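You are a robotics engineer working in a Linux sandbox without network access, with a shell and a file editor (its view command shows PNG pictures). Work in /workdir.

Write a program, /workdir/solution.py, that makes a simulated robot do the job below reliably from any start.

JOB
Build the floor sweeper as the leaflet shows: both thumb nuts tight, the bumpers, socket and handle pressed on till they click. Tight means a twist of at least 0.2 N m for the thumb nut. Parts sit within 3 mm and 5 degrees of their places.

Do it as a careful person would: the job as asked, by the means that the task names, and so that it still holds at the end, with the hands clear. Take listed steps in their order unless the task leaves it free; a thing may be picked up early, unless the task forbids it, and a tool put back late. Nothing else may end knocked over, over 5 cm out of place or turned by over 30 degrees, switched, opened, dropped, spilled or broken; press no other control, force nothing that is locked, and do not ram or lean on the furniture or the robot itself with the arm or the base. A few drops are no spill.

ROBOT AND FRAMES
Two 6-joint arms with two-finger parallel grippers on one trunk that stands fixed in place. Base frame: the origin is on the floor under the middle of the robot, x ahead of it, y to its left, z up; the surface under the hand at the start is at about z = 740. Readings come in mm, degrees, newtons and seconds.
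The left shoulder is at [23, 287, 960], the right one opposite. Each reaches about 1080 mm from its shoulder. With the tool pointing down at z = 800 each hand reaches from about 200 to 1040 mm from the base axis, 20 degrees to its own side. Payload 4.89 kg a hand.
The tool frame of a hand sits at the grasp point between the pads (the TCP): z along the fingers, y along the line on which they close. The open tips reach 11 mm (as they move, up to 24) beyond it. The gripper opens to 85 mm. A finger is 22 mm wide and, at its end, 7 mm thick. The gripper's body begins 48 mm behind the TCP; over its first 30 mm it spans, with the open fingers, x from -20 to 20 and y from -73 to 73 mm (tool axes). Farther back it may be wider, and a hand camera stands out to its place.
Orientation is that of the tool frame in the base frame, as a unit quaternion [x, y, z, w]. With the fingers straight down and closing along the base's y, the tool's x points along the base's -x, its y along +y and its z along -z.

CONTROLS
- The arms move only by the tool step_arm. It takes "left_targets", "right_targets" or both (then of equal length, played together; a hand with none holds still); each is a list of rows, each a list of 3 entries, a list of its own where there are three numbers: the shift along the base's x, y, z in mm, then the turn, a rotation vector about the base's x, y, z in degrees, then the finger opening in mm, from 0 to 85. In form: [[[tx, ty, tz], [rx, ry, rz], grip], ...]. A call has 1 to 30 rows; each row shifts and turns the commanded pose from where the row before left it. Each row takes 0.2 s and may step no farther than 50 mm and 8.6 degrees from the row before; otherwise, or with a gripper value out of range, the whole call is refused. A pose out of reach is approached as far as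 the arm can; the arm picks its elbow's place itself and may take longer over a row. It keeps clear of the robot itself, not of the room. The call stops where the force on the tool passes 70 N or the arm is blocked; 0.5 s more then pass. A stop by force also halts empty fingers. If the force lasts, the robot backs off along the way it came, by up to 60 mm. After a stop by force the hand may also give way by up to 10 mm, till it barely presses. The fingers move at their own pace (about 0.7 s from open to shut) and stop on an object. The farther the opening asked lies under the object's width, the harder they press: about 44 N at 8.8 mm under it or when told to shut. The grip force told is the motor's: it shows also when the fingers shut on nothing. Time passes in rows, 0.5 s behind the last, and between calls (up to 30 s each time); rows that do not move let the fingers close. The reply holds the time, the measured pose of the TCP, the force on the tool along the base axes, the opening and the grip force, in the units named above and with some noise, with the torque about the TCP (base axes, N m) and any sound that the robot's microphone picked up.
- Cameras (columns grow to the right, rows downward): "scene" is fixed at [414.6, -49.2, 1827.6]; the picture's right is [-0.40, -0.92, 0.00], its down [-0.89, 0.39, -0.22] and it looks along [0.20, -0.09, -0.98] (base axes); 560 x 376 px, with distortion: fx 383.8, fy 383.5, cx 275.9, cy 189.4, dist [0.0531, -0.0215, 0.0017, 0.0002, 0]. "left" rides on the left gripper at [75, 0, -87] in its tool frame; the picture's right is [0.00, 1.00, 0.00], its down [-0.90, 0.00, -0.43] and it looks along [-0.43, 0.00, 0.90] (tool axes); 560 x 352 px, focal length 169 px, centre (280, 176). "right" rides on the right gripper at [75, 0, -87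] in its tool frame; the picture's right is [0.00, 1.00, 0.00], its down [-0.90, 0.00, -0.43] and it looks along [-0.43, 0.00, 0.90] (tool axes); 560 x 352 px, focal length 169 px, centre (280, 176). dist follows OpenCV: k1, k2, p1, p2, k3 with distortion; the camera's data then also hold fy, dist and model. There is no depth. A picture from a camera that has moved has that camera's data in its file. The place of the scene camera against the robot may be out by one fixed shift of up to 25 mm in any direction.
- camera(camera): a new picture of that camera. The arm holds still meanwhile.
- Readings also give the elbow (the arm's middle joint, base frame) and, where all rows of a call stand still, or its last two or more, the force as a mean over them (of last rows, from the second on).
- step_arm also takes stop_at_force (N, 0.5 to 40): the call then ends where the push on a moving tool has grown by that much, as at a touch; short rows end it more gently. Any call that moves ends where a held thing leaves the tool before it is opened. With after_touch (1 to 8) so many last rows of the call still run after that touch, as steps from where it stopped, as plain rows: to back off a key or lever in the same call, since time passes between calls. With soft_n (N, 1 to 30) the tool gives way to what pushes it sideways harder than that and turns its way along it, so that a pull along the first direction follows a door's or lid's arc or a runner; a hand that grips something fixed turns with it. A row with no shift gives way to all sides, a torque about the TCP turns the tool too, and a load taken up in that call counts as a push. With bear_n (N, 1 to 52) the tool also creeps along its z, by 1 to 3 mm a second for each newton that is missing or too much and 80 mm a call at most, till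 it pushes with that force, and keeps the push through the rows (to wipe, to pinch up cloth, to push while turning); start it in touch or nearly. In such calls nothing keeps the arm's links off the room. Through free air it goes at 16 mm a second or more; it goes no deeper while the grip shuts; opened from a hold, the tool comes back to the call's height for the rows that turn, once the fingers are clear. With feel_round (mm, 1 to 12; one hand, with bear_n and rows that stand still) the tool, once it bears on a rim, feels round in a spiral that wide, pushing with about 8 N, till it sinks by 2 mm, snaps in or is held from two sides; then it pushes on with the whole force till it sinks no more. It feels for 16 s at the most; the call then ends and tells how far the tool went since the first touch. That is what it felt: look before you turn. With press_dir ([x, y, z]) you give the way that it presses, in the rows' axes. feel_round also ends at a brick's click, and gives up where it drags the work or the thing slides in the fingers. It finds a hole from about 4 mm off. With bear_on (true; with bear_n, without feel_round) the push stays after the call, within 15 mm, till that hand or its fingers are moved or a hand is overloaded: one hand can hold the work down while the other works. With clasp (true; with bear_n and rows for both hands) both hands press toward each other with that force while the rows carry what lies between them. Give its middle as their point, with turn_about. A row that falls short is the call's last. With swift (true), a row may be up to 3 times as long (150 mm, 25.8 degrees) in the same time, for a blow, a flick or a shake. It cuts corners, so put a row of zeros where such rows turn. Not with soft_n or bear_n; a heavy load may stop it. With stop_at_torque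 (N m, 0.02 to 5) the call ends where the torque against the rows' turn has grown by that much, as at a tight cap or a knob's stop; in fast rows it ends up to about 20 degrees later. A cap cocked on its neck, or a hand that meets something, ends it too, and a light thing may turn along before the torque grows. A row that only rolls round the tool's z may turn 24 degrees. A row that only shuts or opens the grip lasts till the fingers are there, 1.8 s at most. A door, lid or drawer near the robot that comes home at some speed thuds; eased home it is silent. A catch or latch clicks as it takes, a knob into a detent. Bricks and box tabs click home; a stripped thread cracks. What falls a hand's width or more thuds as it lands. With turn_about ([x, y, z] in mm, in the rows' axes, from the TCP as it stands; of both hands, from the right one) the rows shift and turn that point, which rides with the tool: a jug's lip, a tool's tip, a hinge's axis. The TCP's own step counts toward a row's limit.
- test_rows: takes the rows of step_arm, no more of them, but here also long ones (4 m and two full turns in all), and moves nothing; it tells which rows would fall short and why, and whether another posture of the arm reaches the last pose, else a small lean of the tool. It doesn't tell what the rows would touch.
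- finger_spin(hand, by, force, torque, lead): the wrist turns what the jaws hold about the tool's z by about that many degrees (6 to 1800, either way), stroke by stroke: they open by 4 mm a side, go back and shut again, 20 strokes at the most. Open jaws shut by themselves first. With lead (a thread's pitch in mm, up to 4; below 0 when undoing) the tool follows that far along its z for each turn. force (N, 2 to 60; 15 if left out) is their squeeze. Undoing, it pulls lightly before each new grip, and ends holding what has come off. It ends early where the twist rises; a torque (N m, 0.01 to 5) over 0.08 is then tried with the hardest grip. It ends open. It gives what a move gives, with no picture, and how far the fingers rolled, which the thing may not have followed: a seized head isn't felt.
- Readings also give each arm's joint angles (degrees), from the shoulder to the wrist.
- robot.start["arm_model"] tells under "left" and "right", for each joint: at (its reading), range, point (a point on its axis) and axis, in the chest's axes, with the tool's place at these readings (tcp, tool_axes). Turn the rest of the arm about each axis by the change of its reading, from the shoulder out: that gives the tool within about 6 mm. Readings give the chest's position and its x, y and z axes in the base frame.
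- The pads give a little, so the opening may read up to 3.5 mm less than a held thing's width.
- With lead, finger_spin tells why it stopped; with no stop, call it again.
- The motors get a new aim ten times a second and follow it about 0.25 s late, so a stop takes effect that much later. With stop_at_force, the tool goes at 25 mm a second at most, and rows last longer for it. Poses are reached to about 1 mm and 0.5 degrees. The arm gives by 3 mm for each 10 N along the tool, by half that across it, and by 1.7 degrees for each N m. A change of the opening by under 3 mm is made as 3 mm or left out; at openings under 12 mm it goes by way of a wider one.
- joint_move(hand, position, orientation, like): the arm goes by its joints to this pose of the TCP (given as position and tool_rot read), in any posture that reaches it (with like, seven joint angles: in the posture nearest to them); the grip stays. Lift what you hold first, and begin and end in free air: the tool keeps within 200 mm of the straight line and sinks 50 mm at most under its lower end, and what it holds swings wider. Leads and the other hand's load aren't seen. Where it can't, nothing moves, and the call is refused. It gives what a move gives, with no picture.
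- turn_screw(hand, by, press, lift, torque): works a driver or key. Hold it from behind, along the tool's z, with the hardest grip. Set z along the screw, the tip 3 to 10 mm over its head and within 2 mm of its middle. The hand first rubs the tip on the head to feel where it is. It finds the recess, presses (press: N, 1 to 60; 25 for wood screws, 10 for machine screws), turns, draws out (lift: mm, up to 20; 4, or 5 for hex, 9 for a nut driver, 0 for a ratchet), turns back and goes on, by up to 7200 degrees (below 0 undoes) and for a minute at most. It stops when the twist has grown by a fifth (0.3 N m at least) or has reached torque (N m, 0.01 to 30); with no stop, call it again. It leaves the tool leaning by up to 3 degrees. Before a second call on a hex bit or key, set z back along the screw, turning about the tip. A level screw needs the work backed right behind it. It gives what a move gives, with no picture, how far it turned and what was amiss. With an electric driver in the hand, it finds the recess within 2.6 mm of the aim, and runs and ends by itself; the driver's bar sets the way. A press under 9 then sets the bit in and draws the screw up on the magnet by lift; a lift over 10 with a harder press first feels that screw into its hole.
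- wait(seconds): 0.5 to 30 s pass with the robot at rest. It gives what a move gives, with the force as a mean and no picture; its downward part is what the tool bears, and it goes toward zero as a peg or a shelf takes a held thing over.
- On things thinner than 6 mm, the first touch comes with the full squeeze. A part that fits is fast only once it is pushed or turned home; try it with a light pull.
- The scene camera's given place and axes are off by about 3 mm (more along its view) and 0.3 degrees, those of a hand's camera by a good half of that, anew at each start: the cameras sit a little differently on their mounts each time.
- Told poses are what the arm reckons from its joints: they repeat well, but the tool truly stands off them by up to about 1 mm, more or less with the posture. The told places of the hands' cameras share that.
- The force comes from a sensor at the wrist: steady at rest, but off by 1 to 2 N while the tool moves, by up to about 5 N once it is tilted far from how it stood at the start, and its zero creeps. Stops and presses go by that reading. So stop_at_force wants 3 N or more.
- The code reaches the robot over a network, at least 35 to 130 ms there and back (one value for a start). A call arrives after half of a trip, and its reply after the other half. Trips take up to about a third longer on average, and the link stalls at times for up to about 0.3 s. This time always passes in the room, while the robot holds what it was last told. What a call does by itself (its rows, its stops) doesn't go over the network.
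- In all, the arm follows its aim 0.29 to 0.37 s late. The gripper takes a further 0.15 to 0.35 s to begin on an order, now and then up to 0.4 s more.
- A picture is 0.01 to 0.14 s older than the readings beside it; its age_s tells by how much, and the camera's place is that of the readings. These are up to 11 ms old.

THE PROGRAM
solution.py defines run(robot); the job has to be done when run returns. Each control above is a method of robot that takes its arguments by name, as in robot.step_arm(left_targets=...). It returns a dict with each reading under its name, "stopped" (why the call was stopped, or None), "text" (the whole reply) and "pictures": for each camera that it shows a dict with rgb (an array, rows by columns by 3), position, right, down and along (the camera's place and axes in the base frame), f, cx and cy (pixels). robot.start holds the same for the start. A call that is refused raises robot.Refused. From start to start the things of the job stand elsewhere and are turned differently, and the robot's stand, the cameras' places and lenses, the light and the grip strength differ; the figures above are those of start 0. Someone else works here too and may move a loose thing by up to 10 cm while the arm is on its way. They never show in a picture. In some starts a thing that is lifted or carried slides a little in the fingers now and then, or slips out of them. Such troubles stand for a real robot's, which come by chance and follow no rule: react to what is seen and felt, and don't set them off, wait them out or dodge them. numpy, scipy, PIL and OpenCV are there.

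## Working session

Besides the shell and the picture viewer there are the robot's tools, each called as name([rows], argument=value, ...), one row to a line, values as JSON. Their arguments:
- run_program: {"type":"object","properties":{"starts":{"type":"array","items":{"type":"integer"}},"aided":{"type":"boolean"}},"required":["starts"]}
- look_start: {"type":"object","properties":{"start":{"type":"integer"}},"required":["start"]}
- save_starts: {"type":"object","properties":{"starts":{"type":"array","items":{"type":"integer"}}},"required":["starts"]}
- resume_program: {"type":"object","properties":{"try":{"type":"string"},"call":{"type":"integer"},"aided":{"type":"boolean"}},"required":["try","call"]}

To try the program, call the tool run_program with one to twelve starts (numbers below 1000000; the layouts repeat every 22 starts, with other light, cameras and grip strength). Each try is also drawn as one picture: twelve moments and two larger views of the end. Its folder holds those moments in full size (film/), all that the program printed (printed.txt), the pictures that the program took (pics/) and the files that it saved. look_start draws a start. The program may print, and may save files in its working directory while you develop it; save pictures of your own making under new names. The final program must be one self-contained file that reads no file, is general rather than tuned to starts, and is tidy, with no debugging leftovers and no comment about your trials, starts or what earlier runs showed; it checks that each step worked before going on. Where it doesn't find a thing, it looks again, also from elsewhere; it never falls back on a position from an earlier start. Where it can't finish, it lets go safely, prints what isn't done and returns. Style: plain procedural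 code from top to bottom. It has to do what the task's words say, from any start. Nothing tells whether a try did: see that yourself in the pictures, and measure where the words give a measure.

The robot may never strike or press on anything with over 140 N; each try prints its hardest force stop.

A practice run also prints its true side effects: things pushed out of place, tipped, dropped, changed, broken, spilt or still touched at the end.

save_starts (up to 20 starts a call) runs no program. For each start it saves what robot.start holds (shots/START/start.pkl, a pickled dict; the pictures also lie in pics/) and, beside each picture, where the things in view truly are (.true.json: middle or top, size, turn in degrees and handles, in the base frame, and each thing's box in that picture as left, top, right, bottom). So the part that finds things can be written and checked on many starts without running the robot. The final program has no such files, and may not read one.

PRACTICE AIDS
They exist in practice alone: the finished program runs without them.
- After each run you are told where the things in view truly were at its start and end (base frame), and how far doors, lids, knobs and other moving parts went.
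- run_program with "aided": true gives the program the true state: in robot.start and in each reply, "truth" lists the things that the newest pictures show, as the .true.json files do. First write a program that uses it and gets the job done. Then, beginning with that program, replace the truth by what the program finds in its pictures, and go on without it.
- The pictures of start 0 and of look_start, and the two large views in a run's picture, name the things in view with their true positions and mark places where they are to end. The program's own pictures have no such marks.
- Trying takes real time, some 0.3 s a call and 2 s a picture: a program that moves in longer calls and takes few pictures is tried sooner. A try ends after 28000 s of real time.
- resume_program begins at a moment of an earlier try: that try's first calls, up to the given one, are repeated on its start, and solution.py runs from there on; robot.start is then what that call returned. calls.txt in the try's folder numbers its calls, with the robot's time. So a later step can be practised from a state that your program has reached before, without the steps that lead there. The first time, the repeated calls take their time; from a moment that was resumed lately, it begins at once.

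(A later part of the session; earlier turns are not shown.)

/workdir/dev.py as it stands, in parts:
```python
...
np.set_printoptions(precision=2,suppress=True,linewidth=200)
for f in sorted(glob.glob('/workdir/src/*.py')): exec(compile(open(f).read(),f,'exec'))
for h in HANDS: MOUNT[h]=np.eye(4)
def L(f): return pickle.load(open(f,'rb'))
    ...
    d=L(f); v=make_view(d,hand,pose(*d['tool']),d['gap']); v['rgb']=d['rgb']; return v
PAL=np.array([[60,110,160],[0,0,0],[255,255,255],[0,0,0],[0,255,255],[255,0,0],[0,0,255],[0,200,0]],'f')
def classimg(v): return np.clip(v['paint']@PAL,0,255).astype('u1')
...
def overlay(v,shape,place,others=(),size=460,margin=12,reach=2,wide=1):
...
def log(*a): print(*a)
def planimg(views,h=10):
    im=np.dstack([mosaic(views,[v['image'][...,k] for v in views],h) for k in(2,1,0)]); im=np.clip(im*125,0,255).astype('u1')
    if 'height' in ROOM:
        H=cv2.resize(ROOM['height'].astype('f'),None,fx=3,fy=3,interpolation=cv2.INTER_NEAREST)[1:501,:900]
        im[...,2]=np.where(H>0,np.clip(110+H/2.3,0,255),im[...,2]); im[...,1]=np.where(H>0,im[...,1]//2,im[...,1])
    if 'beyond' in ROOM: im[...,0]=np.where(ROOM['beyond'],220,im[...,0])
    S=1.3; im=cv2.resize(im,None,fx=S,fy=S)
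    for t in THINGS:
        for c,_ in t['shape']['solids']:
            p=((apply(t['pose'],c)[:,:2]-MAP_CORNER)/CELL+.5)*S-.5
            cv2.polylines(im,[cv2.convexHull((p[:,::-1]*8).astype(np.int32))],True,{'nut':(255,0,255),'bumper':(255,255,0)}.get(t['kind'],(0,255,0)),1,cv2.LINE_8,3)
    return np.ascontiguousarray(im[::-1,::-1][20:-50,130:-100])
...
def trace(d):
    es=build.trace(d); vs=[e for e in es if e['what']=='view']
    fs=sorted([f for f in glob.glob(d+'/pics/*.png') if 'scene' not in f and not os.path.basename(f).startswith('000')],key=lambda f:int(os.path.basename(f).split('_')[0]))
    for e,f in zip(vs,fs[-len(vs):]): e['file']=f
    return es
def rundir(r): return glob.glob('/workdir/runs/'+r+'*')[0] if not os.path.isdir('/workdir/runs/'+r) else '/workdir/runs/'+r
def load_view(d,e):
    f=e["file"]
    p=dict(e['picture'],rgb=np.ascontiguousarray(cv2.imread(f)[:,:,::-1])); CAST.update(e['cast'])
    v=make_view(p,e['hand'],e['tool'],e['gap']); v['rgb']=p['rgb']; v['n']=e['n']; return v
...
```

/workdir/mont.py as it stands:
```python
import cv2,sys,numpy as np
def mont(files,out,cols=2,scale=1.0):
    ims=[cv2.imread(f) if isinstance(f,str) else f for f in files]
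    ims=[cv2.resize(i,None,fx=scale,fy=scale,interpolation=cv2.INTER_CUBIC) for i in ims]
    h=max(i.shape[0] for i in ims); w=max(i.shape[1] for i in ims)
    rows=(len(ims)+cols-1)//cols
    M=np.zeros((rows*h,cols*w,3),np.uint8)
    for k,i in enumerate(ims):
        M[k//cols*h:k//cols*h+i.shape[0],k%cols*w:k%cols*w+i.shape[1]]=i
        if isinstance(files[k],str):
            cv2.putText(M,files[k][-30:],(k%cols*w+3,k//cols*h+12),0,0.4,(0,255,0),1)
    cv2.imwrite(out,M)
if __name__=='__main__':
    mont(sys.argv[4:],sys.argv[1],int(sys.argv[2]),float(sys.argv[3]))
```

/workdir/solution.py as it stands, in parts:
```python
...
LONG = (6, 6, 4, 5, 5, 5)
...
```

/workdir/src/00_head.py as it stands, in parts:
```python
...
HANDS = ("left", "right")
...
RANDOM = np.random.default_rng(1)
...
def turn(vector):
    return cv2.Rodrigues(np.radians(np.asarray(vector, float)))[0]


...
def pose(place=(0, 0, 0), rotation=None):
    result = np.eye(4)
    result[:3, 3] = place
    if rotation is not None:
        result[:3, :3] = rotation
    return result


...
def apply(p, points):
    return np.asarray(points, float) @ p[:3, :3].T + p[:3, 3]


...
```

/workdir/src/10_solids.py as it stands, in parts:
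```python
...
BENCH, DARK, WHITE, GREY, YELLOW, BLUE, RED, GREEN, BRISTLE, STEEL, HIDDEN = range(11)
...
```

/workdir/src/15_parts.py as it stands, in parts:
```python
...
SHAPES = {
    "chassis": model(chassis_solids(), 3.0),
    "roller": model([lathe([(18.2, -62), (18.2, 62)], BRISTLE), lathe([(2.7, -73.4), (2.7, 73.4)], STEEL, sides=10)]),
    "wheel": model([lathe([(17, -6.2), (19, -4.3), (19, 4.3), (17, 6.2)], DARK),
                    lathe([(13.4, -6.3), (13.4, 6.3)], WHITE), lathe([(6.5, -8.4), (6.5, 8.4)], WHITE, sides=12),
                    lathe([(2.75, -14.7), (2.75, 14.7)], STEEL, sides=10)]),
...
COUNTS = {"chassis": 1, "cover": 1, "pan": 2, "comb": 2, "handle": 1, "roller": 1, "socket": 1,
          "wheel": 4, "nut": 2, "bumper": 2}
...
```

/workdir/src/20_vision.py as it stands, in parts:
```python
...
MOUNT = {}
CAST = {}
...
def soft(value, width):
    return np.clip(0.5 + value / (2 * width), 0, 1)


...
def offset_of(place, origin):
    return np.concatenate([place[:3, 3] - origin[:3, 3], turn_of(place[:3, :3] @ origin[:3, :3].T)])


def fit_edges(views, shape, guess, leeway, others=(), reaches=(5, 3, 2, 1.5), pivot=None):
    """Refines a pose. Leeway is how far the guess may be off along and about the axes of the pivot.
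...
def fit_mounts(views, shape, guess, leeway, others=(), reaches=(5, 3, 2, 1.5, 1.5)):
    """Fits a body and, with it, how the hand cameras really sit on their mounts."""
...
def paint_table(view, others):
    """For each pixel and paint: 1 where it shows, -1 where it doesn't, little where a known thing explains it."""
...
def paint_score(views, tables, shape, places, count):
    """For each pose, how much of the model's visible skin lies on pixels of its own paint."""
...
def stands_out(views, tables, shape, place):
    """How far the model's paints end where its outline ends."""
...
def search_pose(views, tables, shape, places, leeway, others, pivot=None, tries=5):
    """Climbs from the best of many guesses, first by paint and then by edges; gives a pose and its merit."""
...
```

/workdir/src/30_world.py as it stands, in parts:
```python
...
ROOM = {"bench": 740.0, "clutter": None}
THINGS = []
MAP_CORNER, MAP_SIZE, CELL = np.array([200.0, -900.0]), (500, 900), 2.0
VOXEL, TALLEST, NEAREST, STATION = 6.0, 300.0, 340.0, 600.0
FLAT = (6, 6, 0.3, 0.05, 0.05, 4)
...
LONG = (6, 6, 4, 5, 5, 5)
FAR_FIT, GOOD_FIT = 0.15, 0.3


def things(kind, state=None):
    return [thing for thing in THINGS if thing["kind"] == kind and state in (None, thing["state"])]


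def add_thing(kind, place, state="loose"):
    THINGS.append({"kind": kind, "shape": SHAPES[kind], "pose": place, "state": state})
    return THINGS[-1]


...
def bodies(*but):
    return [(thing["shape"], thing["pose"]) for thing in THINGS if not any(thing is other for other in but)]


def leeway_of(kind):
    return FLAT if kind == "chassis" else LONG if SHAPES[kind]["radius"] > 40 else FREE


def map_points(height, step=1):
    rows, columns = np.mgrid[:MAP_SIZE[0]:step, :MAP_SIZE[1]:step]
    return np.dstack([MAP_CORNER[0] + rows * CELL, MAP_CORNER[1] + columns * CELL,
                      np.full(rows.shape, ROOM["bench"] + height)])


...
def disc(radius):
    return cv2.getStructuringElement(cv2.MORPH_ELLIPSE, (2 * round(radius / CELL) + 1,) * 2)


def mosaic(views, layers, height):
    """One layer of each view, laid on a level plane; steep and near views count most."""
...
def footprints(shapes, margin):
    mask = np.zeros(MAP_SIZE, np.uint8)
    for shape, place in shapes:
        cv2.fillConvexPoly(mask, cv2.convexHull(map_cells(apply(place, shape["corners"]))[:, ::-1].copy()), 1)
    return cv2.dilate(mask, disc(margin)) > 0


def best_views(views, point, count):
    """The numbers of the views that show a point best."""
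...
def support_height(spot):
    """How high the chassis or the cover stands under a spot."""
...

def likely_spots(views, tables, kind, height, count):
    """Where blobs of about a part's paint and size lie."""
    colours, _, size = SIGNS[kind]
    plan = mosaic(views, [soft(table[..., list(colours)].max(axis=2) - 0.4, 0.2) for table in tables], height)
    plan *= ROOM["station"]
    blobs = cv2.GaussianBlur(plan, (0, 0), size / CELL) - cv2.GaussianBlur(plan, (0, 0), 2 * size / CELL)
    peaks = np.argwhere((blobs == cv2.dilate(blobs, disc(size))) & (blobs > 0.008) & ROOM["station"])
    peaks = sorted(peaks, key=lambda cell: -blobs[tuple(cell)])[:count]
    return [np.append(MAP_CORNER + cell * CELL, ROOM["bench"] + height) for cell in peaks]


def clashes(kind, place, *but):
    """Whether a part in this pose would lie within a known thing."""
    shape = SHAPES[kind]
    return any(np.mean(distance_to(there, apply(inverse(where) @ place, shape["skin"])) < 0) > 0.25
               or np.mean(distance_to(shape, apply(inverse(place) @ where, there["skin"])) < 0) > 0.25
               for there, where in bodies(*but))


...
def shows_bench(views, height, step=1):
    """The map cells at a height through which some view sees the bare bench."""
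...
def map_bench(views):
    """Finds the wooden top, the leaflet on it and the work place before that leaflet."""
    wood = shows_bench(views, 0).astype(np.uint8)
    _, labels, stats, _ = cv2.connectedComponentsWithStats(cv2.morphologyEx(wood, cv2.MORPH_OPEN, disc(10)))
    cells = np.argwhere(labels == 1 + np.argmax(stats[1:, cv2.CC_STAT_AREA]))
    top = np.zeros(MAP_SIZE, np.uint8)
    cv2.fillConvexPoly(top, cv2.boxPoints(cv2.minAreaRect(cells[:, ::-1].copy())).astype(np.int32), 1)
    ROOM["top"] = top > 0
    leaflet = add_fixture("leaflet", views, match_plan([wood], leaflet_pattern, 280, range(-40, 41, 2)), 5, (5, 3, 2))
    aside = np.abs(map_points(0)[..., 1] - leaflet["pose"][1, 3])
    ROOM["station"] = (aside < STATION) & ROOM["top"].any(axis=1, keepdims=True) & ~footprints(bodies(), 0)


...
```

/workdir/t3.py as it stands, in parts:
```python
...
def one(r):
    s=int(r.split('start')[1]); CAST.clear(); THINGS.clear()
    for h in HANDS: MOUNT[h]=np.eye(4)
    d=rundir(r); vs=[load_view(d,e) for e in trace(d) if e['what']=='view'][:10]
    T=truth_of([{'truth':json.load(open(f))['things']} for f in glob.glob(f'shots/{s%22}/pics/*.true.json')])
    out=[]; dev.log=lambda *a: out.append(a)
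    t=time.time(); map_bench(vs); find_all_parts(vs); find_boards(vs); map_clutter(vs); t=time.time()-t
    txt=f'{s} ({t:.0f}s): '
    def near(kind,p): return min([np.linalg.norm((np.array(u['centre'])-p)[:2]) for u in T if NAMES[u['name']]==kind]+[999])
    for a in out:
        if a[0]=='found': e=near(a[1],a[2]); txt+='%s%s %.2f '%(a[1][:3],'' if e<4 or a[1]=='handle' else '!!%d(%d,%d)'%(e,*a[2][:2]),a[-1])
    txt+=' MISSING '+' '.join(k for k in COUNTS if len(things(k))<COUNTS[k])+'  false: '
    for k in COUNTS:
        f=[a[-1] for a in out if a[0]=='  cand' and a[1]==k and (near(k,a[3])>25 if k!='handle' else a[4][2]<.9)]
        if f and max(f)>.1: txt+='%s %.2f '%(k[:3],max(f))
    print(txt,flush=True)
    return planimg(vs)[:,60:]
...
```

```bash
cd /workdir && cat > ed.py <<'E'
import glob
def sub(a,b,n=1):
    hits=[(p,open(p).read()) for p in sorted(glob.glob('/workdir/src/*.py'))]; hits=[(p,s) for p,s in hits if a in s]
    assert sum(s.count(a) for p,s in hits)==n or (n==0 and hits),(a,[(p,s.count(a)) for p,s in hits])
    for p,s in hits: open(p,'w').write(s.replace(a,b))
def fn(text,after=None):
    """replace (or insert after a named function) top-level functions"""
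    import ast
    for node in ast.parse(text).body:
        lines=text.split('\n'); new=lines[min([node.lineno]+[d.lineno for d in node.decorator_list])-1:node.end_lineno]
        for name,replace in ((node.name,True),(after,False)):
            done=False
            for p in sorted(glob.glob('/workdir/src/*.py')):
                s=open(p).read(); L=s.split('\n')
                for m in ast.parse(s).body:
                    if isinstance(m,ast.FunctionDef) and m.name==name:
                        a=min([m.lineno]+[d.lineno for d in m.decorator_list])-1
                        L[a:m.end_lineno]=new if replace else L[a:m.end_lineno]+['','']+new
                        open(p,'w').write('\n'.join(L)); done=True; break
                if done: break
            if done: break
        assert done,node.name
        after=node.name
def rm(*names):
    import ast
    for name in names:
        for p in sorted(glob.glob('/workdir/src/*.py')):
            s=open(p).read(); L=s.split('\n')
            for m in ast.parse(s).body:
                if isinstance(m,ast.FunctionDef) and m.name==name:
                    del L[min([m.lineno]+[d.lineno for d in m.decorator_list])-1:m.end_lineno+2]; open(p,'w').write('\n'.join(L))
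E
python3 - <<'E'
from ed import *
fn('''
def resting_guesses(kind, spot, lean):
    """Poses in which a part may lie with its middle near a spot and its axis leaning within a range."""
    shape, count = SHAPES[kind], 3000 if kind == "chassis" else 1200
    turns = np.column_stack([RANDOM.uniform(*lean, count), RANDOM.uniform(0, 360, count)])
    rotations = Rotation.from_euler("xz", turns, degrees=True)
    places = np.tile(np.eye(4), (count, 1, 1))
    places[:, :3, :3] = rotations.as_matrix()
    marked = shape["skin"][shape["skin_paint"] != STEEL]
    scatter = RANDOM.normal(size=(count, 3)) * (3 + 0.05 * shape["radius"])
    places[:, :3, 3] = spot - rotations.apply((marked.min(axis=0) + marked.max(axis=0)) / 2) + scatter
    raised = 0 if kind == "chassis" else RANDOM.uniform(0, support_height(spot) + 10, count)
    places[:, 2, 3] = ROOM["bench"] - (places[:, 2, :3] @ shape["corners"].T).min(axis=1) + raised
    return places


def search_spot(views, tables, kind, spot, leans, others, tries):
    """The best pose of a part near a spot, and its merit. The first range of leans is the usual one."""
    best = (None, -1.0)
    for lean in leans:
        guesses = resting_guesses(kind, spot, lean)
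        place, merit = search_pose(views, tables, SHAPES[kind], guesses, leeway_of(kind), others, tries=tries)
        merit *= stands_out(views, tables, SHAPES[kind], place) * (1 if lean is leans[0] else 0.95)
        if merit > best[1]:
            best = (place, merit)
    return best


def find_parts(views, kinds, area):
    """Adds missing parts of these kinds that show within an area of the map; tells whether it found any."""
    others = bodies()
    tables = [paint_table(view, others) for view in views]
    found = []
    for kind in kinds:
        missing = COUNTS[kind] - len(things(kind))
        for height, leans in SIGNS[kind][2].items():
            for spot in likely_spots(views, tables, kind, height, area)[:missing + 3 + len(kinds)]:
                chosen = best_views(views, spot, 3)
                if chosen:
                    place, merit = search_spot([views[k] for k in chosen], [tables[k] for k in chosen], kind, spot,
                                               leans, others, 4 // len(leans))
                    found.append((merit * area[tuple(map_cells(place[:3, 3]))], kind, place))
                    log("  cand", kind, spot, place[:3, 3], place[:3, 2], merit, found[-1][0])
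    for merit, kind, place in sorted(found, key=lambda entry: -entry[0] * (1.6 if entry[1] == "wheel" else 1)):
        best = max(entry[0] for entry in found if entry[1] == kind)
        if merit > max(FAR_FIT, best / 2) and len(things(kind)) < COUNTS[kind] and not clashes(kind, place):
            add_thing(kind, place)
            log("found", kind, place[:3, 3], place[:3, 2], merit)
    return len(THINGS) > len(others)


def find_all_parts(views, area):
    for group in GROUPS:
        if "comb" in group:
            area = area & ~foreign_things(views)
        for _ in range(3):
            missing = [kind for kind in group if len(things(kind)) < COUNTS[kind]]
            if not missing or not find_parts(views, missing, area):
                break


def foreign_things(views):
    """The map cells of things that are too tall and long to be small parts."""
    if "foreign" not in ROOM:
        tall = ~shows_bench(views, 60) & ~shows_bench(views, 30) & ~footprints(bodies(), 40)
        _, labels, stats, _ = cv2.connectedComponentsWithStats(tall.astype(np.uint8))
        long = (labels > 0) & (stats[labels, cv2.CC_STAT_WIDTH:cv2.CC_STAT_AREA].max(axis=2) * CELL > 50)
        taller = cv2.dilate((long & ~shows_bench(views, 100)).astype(np.uint8), disc(6)) > 0
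        ROOM["foreign"] = cv2.dilate((long & taller).astype(np.uint8), disc(14)) > 0
    return ROOM["foreign"]


def likely_spots(views, tables, kind, height, area):
    """Where blobs of about a part's paint and size lie, the clearest first."""
    colours, size, _ = SIGNS[kind]
    plan = area * mosaic(views, [soft(table[..., list(colours)].max(axis=2) - 0.4, 0.2) for table in tables], height)
    blobs = cv2.GaussianBlur(plan, (0, 0), size / CELL) - cv2.GaussianBlur(plan, (0, 0), 2 * size / CELL)
    peaks = np.argwhere((blobs == cv2.dilate(blobs, disc(size))) & (blobs > 0.008) & area)
    return [np.append(MAP_CORNER + cell * CELL, ROOM["bench"] + height)
            for cell in sorted(peaks, key=lambda cell: -blobs[tuple(cell)])]


def map_cells(points):
    cells = np.round((np.asarray(points)[..., :2] - MAP_CORNER) / CELL)
    return np.clip(cells, 0, np.subtract(MAP_SIZE, 1)).astype(np.int32)
''')
s=open('src/30_world.py').read(); a=s.index('SIGNS = '); b=s.index('def likely_spots')
s=s[:a]+s[b:]
s=s.replace('FAR_FIT, GOOD_FIT = 0.15, 0.3\n','''FAR_FIT, GOOD_FIT = 0.2, 0.3
UPRIGHT, ON_SIDE = (0, 0), (90, 90)
GROUPS = (["chassis"], ["cover"], ["pan"], ["socket"], ["roller"], ["comb"], ["handle"], ["wheel", "nut", "bumper"])
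# What gives a part away: its paints, the size of its blob and, for each height of that, how its axis may lean.
SIGNS = {"chassis": ((GREY,), 65, {15: [UPRIGHT]}),
         "cover": ((RED,), 50, {16: [UPRIGHT]}),
         "pan": ((BLUE,), 26, {16: [UPRIGHT, ON_SIDE, (140, 170)]}),
         "socket": ((GREEN,), 10, {18: [(70, 110), UPRIGHT, (180, 180)]}),
         "roller": ((BRISTLE,), 26, {22: [(85, 95)]}),
         "comb": ((YELLOW,), 14, {24: [UPRIGHT], 4: [ON_SIDE]}),
         "handle": ((DARK,), 10, {180: [UPRIGHT], 12: [ON_SIDE]}),
         "wheel": ((DARK, WHITE), 11, {20: [(20, 55), (80, 90)]}),
         "nut": ((DARK,), 8, {16: [UPRIGHT, (15, 100), (160, 180)]}),
         "bumper": ((WHITE,), 8, {16: [UPRIGHT, (15, 90)]})}
''')
s=s.replace('''    aside = np.abs(map_points(0)[..., 1] - leaflet["pose"][1, 3])
    ROOM["station"] = (aside < STATION) & ROOM["top"].any(axis=1, keepdims=True) & ~footprints(bodies(), 0)
''','''    x, y, _ = np.moveaxis(map_points(0), 2, 0)
    ROOM["station"] = (np.abs(y - leaflet["pose"][1, 3]) < STATION) & (x > NEAREST) & ~footprints(bodies(), 0)
    ROOM["station"] &= ROOM["top"].any(axis=1, keepdims=True)
''').replace('300.0, 340.0, 600.0','300.0, 280.0, 600.0')
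open('src/30_world.py','w').write(s)
s=open('t3.py').read()
s=s.replace("find_all_parts(vs);","find_parts(vs,['chassis'],ROOM['station']); c=things('chassis')\n    if c: c[0]['pose']=fit_mounts(vs,SHAPES['chassis'],c[0]['pose'],FLAT,bodies(c[0]),(3,2,1.5))\n    find_all_parts(vs,ROOM['station']);")
open('t3.py','w').write(s)
s=open('dev.py').read()
s=s.replace("if 'beyond' in ROOM: im[...,0]=np.where(ROOM['beyond'],220,im[...,0])","if 'foreign' in ROOM: im[...,0]=np.where(ROOM['foreign']|~ROOM['station'],220,im[...,0])")
open('dev.py','w').write(s)
E
python3 t3.py $(seq 22 32)
```

```text
23 (47s): cha 0.66 cov 0.79 pan 0.77 pan!!12(776,287) 0.58 soc 0.76 rol 0.71 com!!33(643,-228) 0.31 com!!20(595,-174) 0.30 han 0.66 whe 0.76 whe 0.75 whe 0.75 whe 0.71 bum 0.85 nut 0.76 bum 0.66 nut 0.55  MISSING   false: com 0.31 han 0.13 rol 0.15 soc 0.14 whe 0.27 nut 0.28 bum 0.71 
22 (48s): cha 0.72 cov 0.87 pan 0.72 pan 0.59 soc 0.72 rol 0.68 com 0.47 com!!20(695,-365) 0.25 han 0.32 whe 0.70 whe 0.68 whe 0.68 whe 0.64 bum 0.84 bum 0.79 nut 0.63 nut 0.62  MISSING   false: com 0.20 han 0.15 rol 0.16 soc 0.14 whe 0.24 nut 0.32 bum 0.71 
25 (40s): cha 0.73 cov 0.86 pan!!9(850,307) 0.71 pan!!13(740,342) 0.66 soc 0.75 rol 0.54 com!!275(787,-452) 0.51 com!!295(785,-475) 0.44 whe 0.69 whe 0.64 whe 0.53 bum 0.74 nut 0.68 whe 0.41 nut 0.64 bum 0.54  MISSING handle  false: com 0.51 han 0.16 whe 0.23 nut 0.36 bum 0.67 
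24 (44s): cha 0.73 cov 0.86 pan!!14(834,213) 0.68 pan 0.66 soc 0.68 rol 0.61 com!!309(788,-639) 0.67 com!!272(786,-600) 0.36 han 0.26 whe 0.65 whe 0.61 whe 0.59 bum 0.89 bum 0.73 nut 0.65 nut 0.56  MISSING wheel  false: com 0.67 han 0.15 rol 0.15 soc 0.27 whe 0.19 nut 0.39 bum 0.76 
27 (45s): cha 0.57 cov 0.85 pan 0.67 pan!!10(854,376) 0.66 soc 0.55 rol 0.68 com!!333(731,-516) 0.38 com!!18(642,-213) 0.30 han 0.68 whe 0.71 whe 0.71 whe 0.63 whe 0.60 bum 0.88 bum 0.80 nut 0.69 nut 0.59  MISSING   false: com 0.38 han 0.13 rol 0.11 soc 0.12 whe 0.24 nut 0.40 bum 0.72 
26 (50s): cha 0.82 cov 0.86 pan!!11(930,410) 0.74 pan 0.68 soc 0.73 rol 0.78 com!!334(843,-463) 0.48 com!!274(842,-400) 0.47 whe 0.76 whe 0.71 whe 0.67 whe 0.64 bum 0.81 bum 0.78 nut 0.71  MISSING handle nut  false: com 0.48 han 0.16 whe 0.29 nut 0.50 bum 0.64 
29 (46s): cha 0.76 cov 0.84 pan 0.77 pan 0.62 soc 0.67 rol 0.76 com 0.52 com 0.49 han 0.73 whe 0.80 whe 0.79 whe 0.77 whe 0.69 bum 0.77 bum 0.76 nut 0.71 nut 0.68  MISSING   false: cha 0.11 com 0.43 han 0.17 rol 0.18 soc 0.19 whe 0.24 nut 0.34 bum 0.70 
28 (56s): cha 0.63 cov 0.85 pan!!8(857,245) 0.63 pan 0.60 soc 0.71 rol 0.61 com!!296(787,-625) 0.68 com 0.37 whe 0.68 whe 0.64 bum 0.76 bum 0.74 nut 0.65 nut 0.65  MISSING handle wheel  false: com 0.68 han 0.13 soc 0.15 whe 0.25 nut 0.38 bum 0.61 
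30 (44s): cha 0.79 cov 0.86 pan 0.71 pan 0.67 soc 0.79 rol 0.71 com!!336(900,-547) 0.39 com!!10(655,-284) 0.34 han 0.67 whe 0.74 whe 0.73 whe 0.72 whe 0.70 bum 0.87 bum 0.87 nut 0.71 nut 0.54  MISSING   false: com 0.39 han 0.15 rol 0.11 whe 0.28 nut 0.34 bum 0.76 
31 (51s): cha 0.73 cov 0.83 pan 0.69 pan!!9(747,211) 0.60 soc 0.78 rol 0.72 com 0.57 com!!337(786,-668) 0.50 han 0.69 whe 0.84 whe 0.73 bum 0.90 bum 0.90 nut 0.77 whe 0.47 nut 0.72  MISSING wheel  false: cha 0.11 com 0.50 han 0.27 rol 0.20 soc 0.33 whe 0.26 nut 0.41 bum 0.70 
32 (50s): cha 0.66 cov 0.85 pan!!9(734,344) 0.72 pan!!10(846,296) 0.62 soc 0.61 rol 0.57 com!!285(786,-456) 0.48 com!!341(841,-493) 0.30 whe 0.66 whe 0.63 whe 0.60 bum 0.84 whe 0.50 bum 0.76 nut 0.57  MISSING handle nut  false: com 0.48 han 0.14 whe 0.22 nut 0.40 bum 0.67 
```

```bash
cd /workdir && cat > t4.py <<'E'
from dev import *
ims=[]
for s,items in ((26,(('comb',(695,-145,761),-90,0),('pan',(920,415,740),-100,0),('handle',(861,-211,748),0,0))),(25,(('comb',(692,-195,761),-90,0),('pan',(754,342,740),-91,0),('handle',(811,-261,748),0,0)))):
    CAST.clear(); THINGS.clear()
    for h in HANDS: MOUNT[h]=np.eye(4)
    d=rundir(f'006_start{s}'); vs=[load_view(d,e) for e in trace(d) if e['what']=='view'][:10]
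    import dev; dev.log=lambda *a:0
    map_bench(vs); find_parts(vs,['chassis'],ROOM['station']); c=things('chassis')[0]; fit_mounts(vs,SHAPES['chassis'],c['pose'],FLAT,bodies(c),(3,2,1.5))
    print([offset_of(MOUNT[h],np.eye(4)) for h in HANDS])
    for kind,p,yaw,_ in items:
        g=pose(p,turn(Z*yaw)); ks=best_views(vs,np.array(p)+(Z*180 if kind=='handle' else 0),3); V=[vs[k] for k in ks]; T=[paint_table(v,bodies()) for v in V]
        q,sh=fit_edges(V,SHAPES[kind],g,LONG,bodies(),(4,2.5,1.5)); print(kind,ks,offset_of(q,g),sh,paint_score(V,T,SHAPES[kind],q[None],400)[1],stands_out(V,T,SHAPES[kind],q))
        for v in V: ims.append(overlay(v,SHAPES[kind],q,bodies(),size=230))
        v=dict(V[0]); v['image']=classimg(v)[:,:,::-1].astype('f')/125; ims.append(overlay(v,SHAPES[kind],q,bodies(),size=230))
mont(ims,'v/a.png',8)
E
python3 t4.py
```

```text
[array([ 0.05, -0.33,  1.9 ,  0.05,  0.12, -0.15]), array([ 0.75,  0.04,  2.6 , -0.03,  0.  , -0.18])]
comb [7, 8, 6] [ 2.93 -0.17 -5.34 -0.44 -1.47  0.14] 0.6455227743465534 [-0.04] 1.0Traceback (most recent call last):
  File "/workdir/t4.py", line 14, in <module>
    v=dict(V[0]); v['image']=classimg(v)[:,:,::-1].astype('f')/125; ims.append(overlay(v,SHAPES[kind],q,bodies(),size=230))
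                             ~~~~~~~~^^^
  File "/workdir/dev.py", line 12, in classimg
    def classimg(v): return np.clip(v['paint']@PAL,0,255).astype('u1')
                                    ~~~~~~~~~~^~~~
ValueError: matmul: Input operand 1 has a mismatch in its core dimension 0, with gufunc signature (n?,k),(k,m?)->(n?,m?) (size 8 is different from 9)
```

View /workdir/v/a.png

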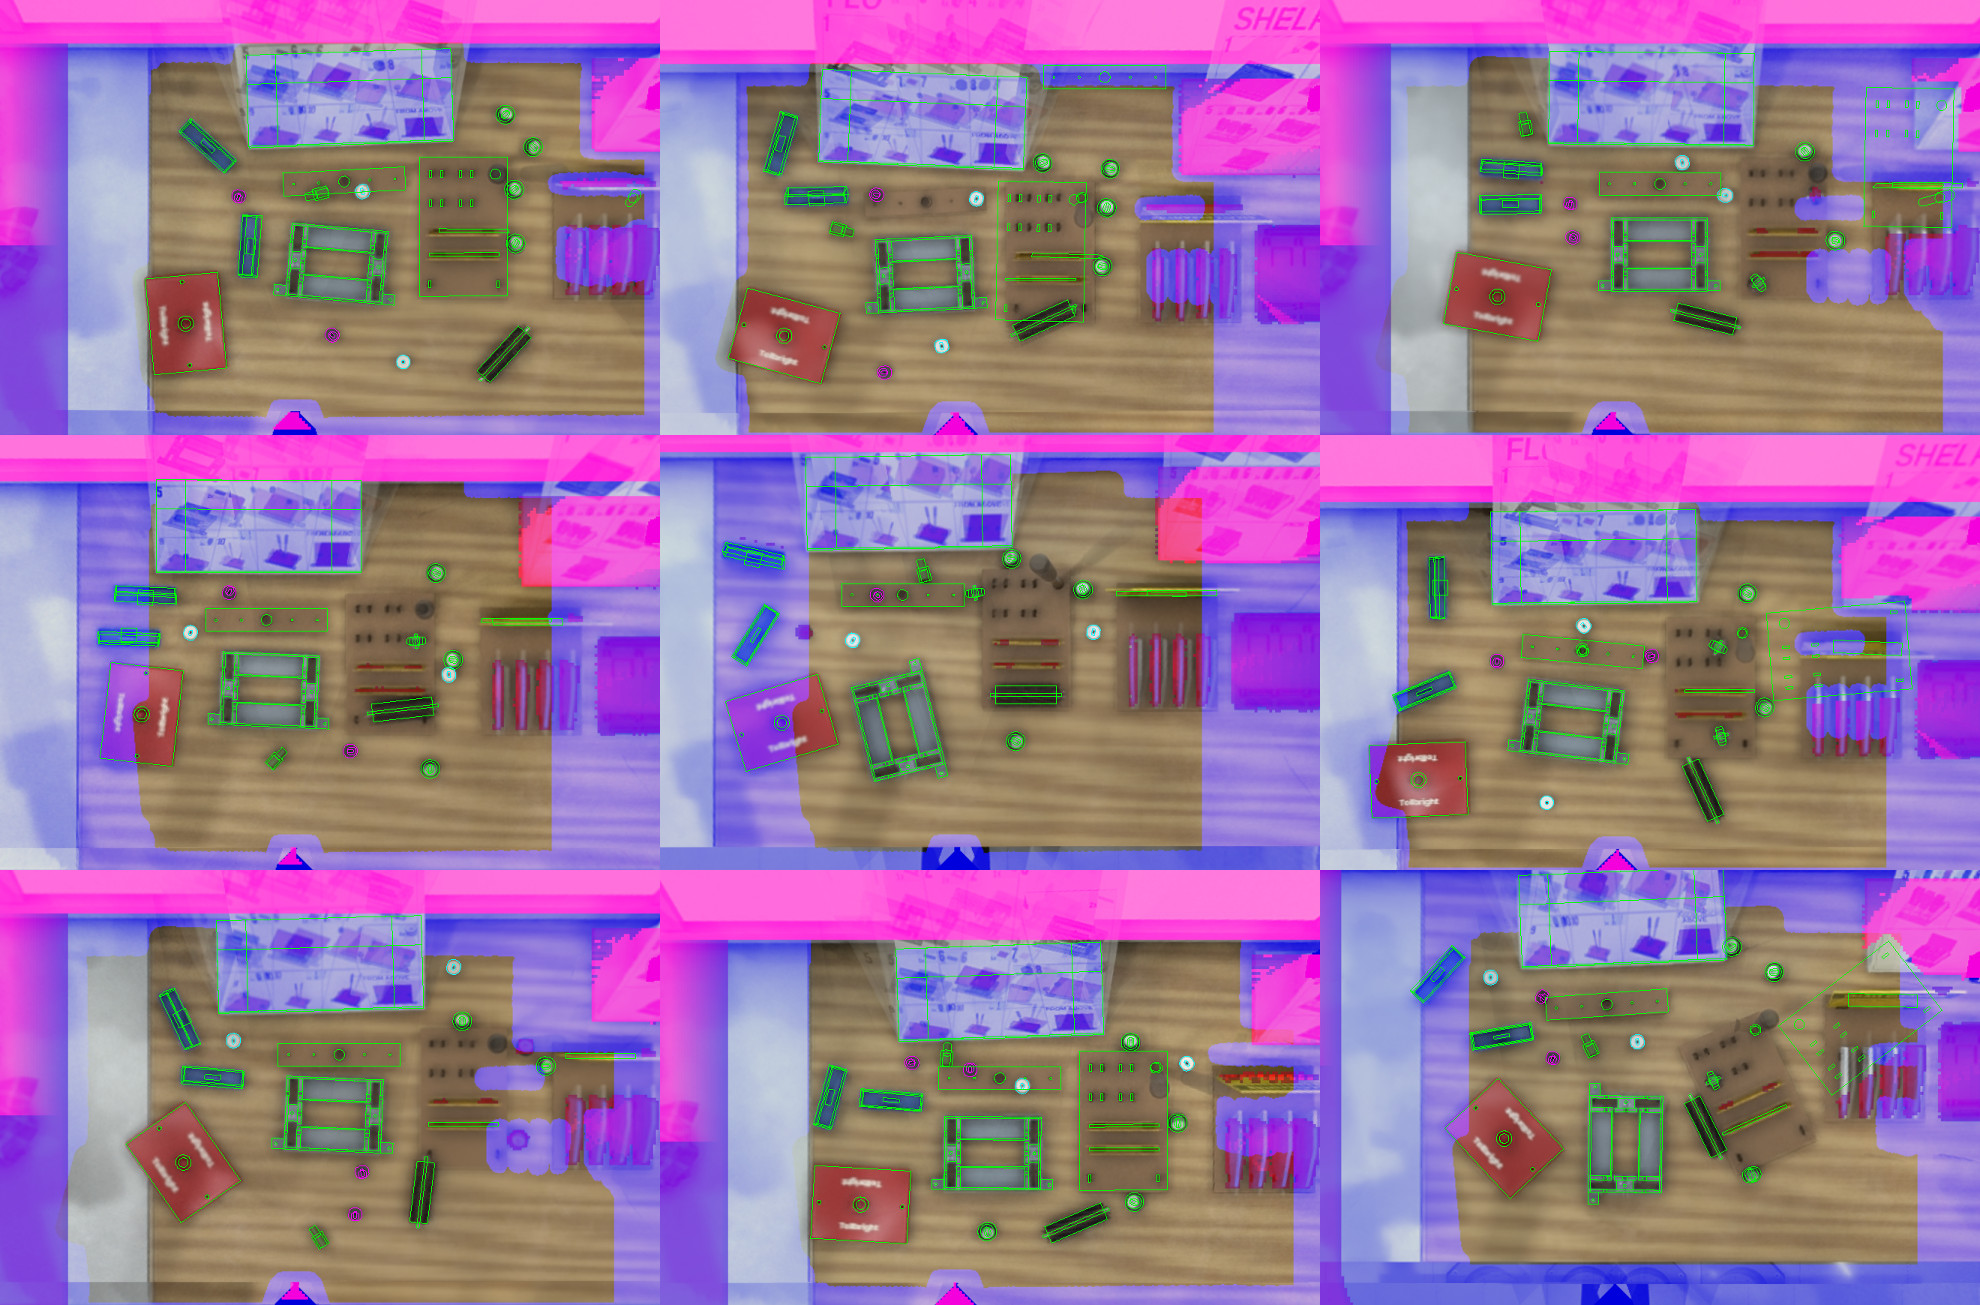

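```bash
cd /workdir && sed -i "s/\[0,200,0\]\],'f')/[0,200,0],[0,0,0]],'f')/" dev.py && sed -i "s/CAST.clear(); THINGS.clear()/CAST.clear(); THINGS.clear(); ROOM.pop('foreign',0)/" t3.py && rm v/a.png && python3 t4.py
```

```text
[array([ 0.05, -0.33,  1.9 ,  0.05,  0.12, -0.15]), array([ 0.75,  0.04,  2.6 , -0.03,  0.  , -0.18])]
comb [7, 8, 6] [ 2.93 -0.17 -5.34 -0.44 -1.47  0.14] 0.6455227743465534 [-0.04] 1.0
pan [4, 3, 2] [-0.41 -0.77 -2.07 -1.49  0.73 -0.61] 0.7639375134806883 [0.73] 1.0
handle [8, 7, 6] [-1.83 -0.38 -3.09 -0.29  0.86  0.71] 0.8550970989013204 [0.3] 0.9896193771626297
[array([-0.62, -0.56,  2.89,  0.08, -0.03, -0.12]), array([ 0.67,  0.37, -1.6 , -0.05,  0.04, -0.12])]
comb [8, 7, 6] [ 1.6  -1.1  -6.2  -1.57 -0.86  0.81] 0.6100559675896153 [-0.] 1.0
pan [4, 3, 0] [ 0.38  0.55  6.37  1.28 -2.48 -0.2 ] 0.7753960043655085 [0.58] 1.0
handle [8, 7] [-1.74  3.17 -2.31  0.63  0.64  0.08] 0.8777198790298882 [0.33] 1.0
```

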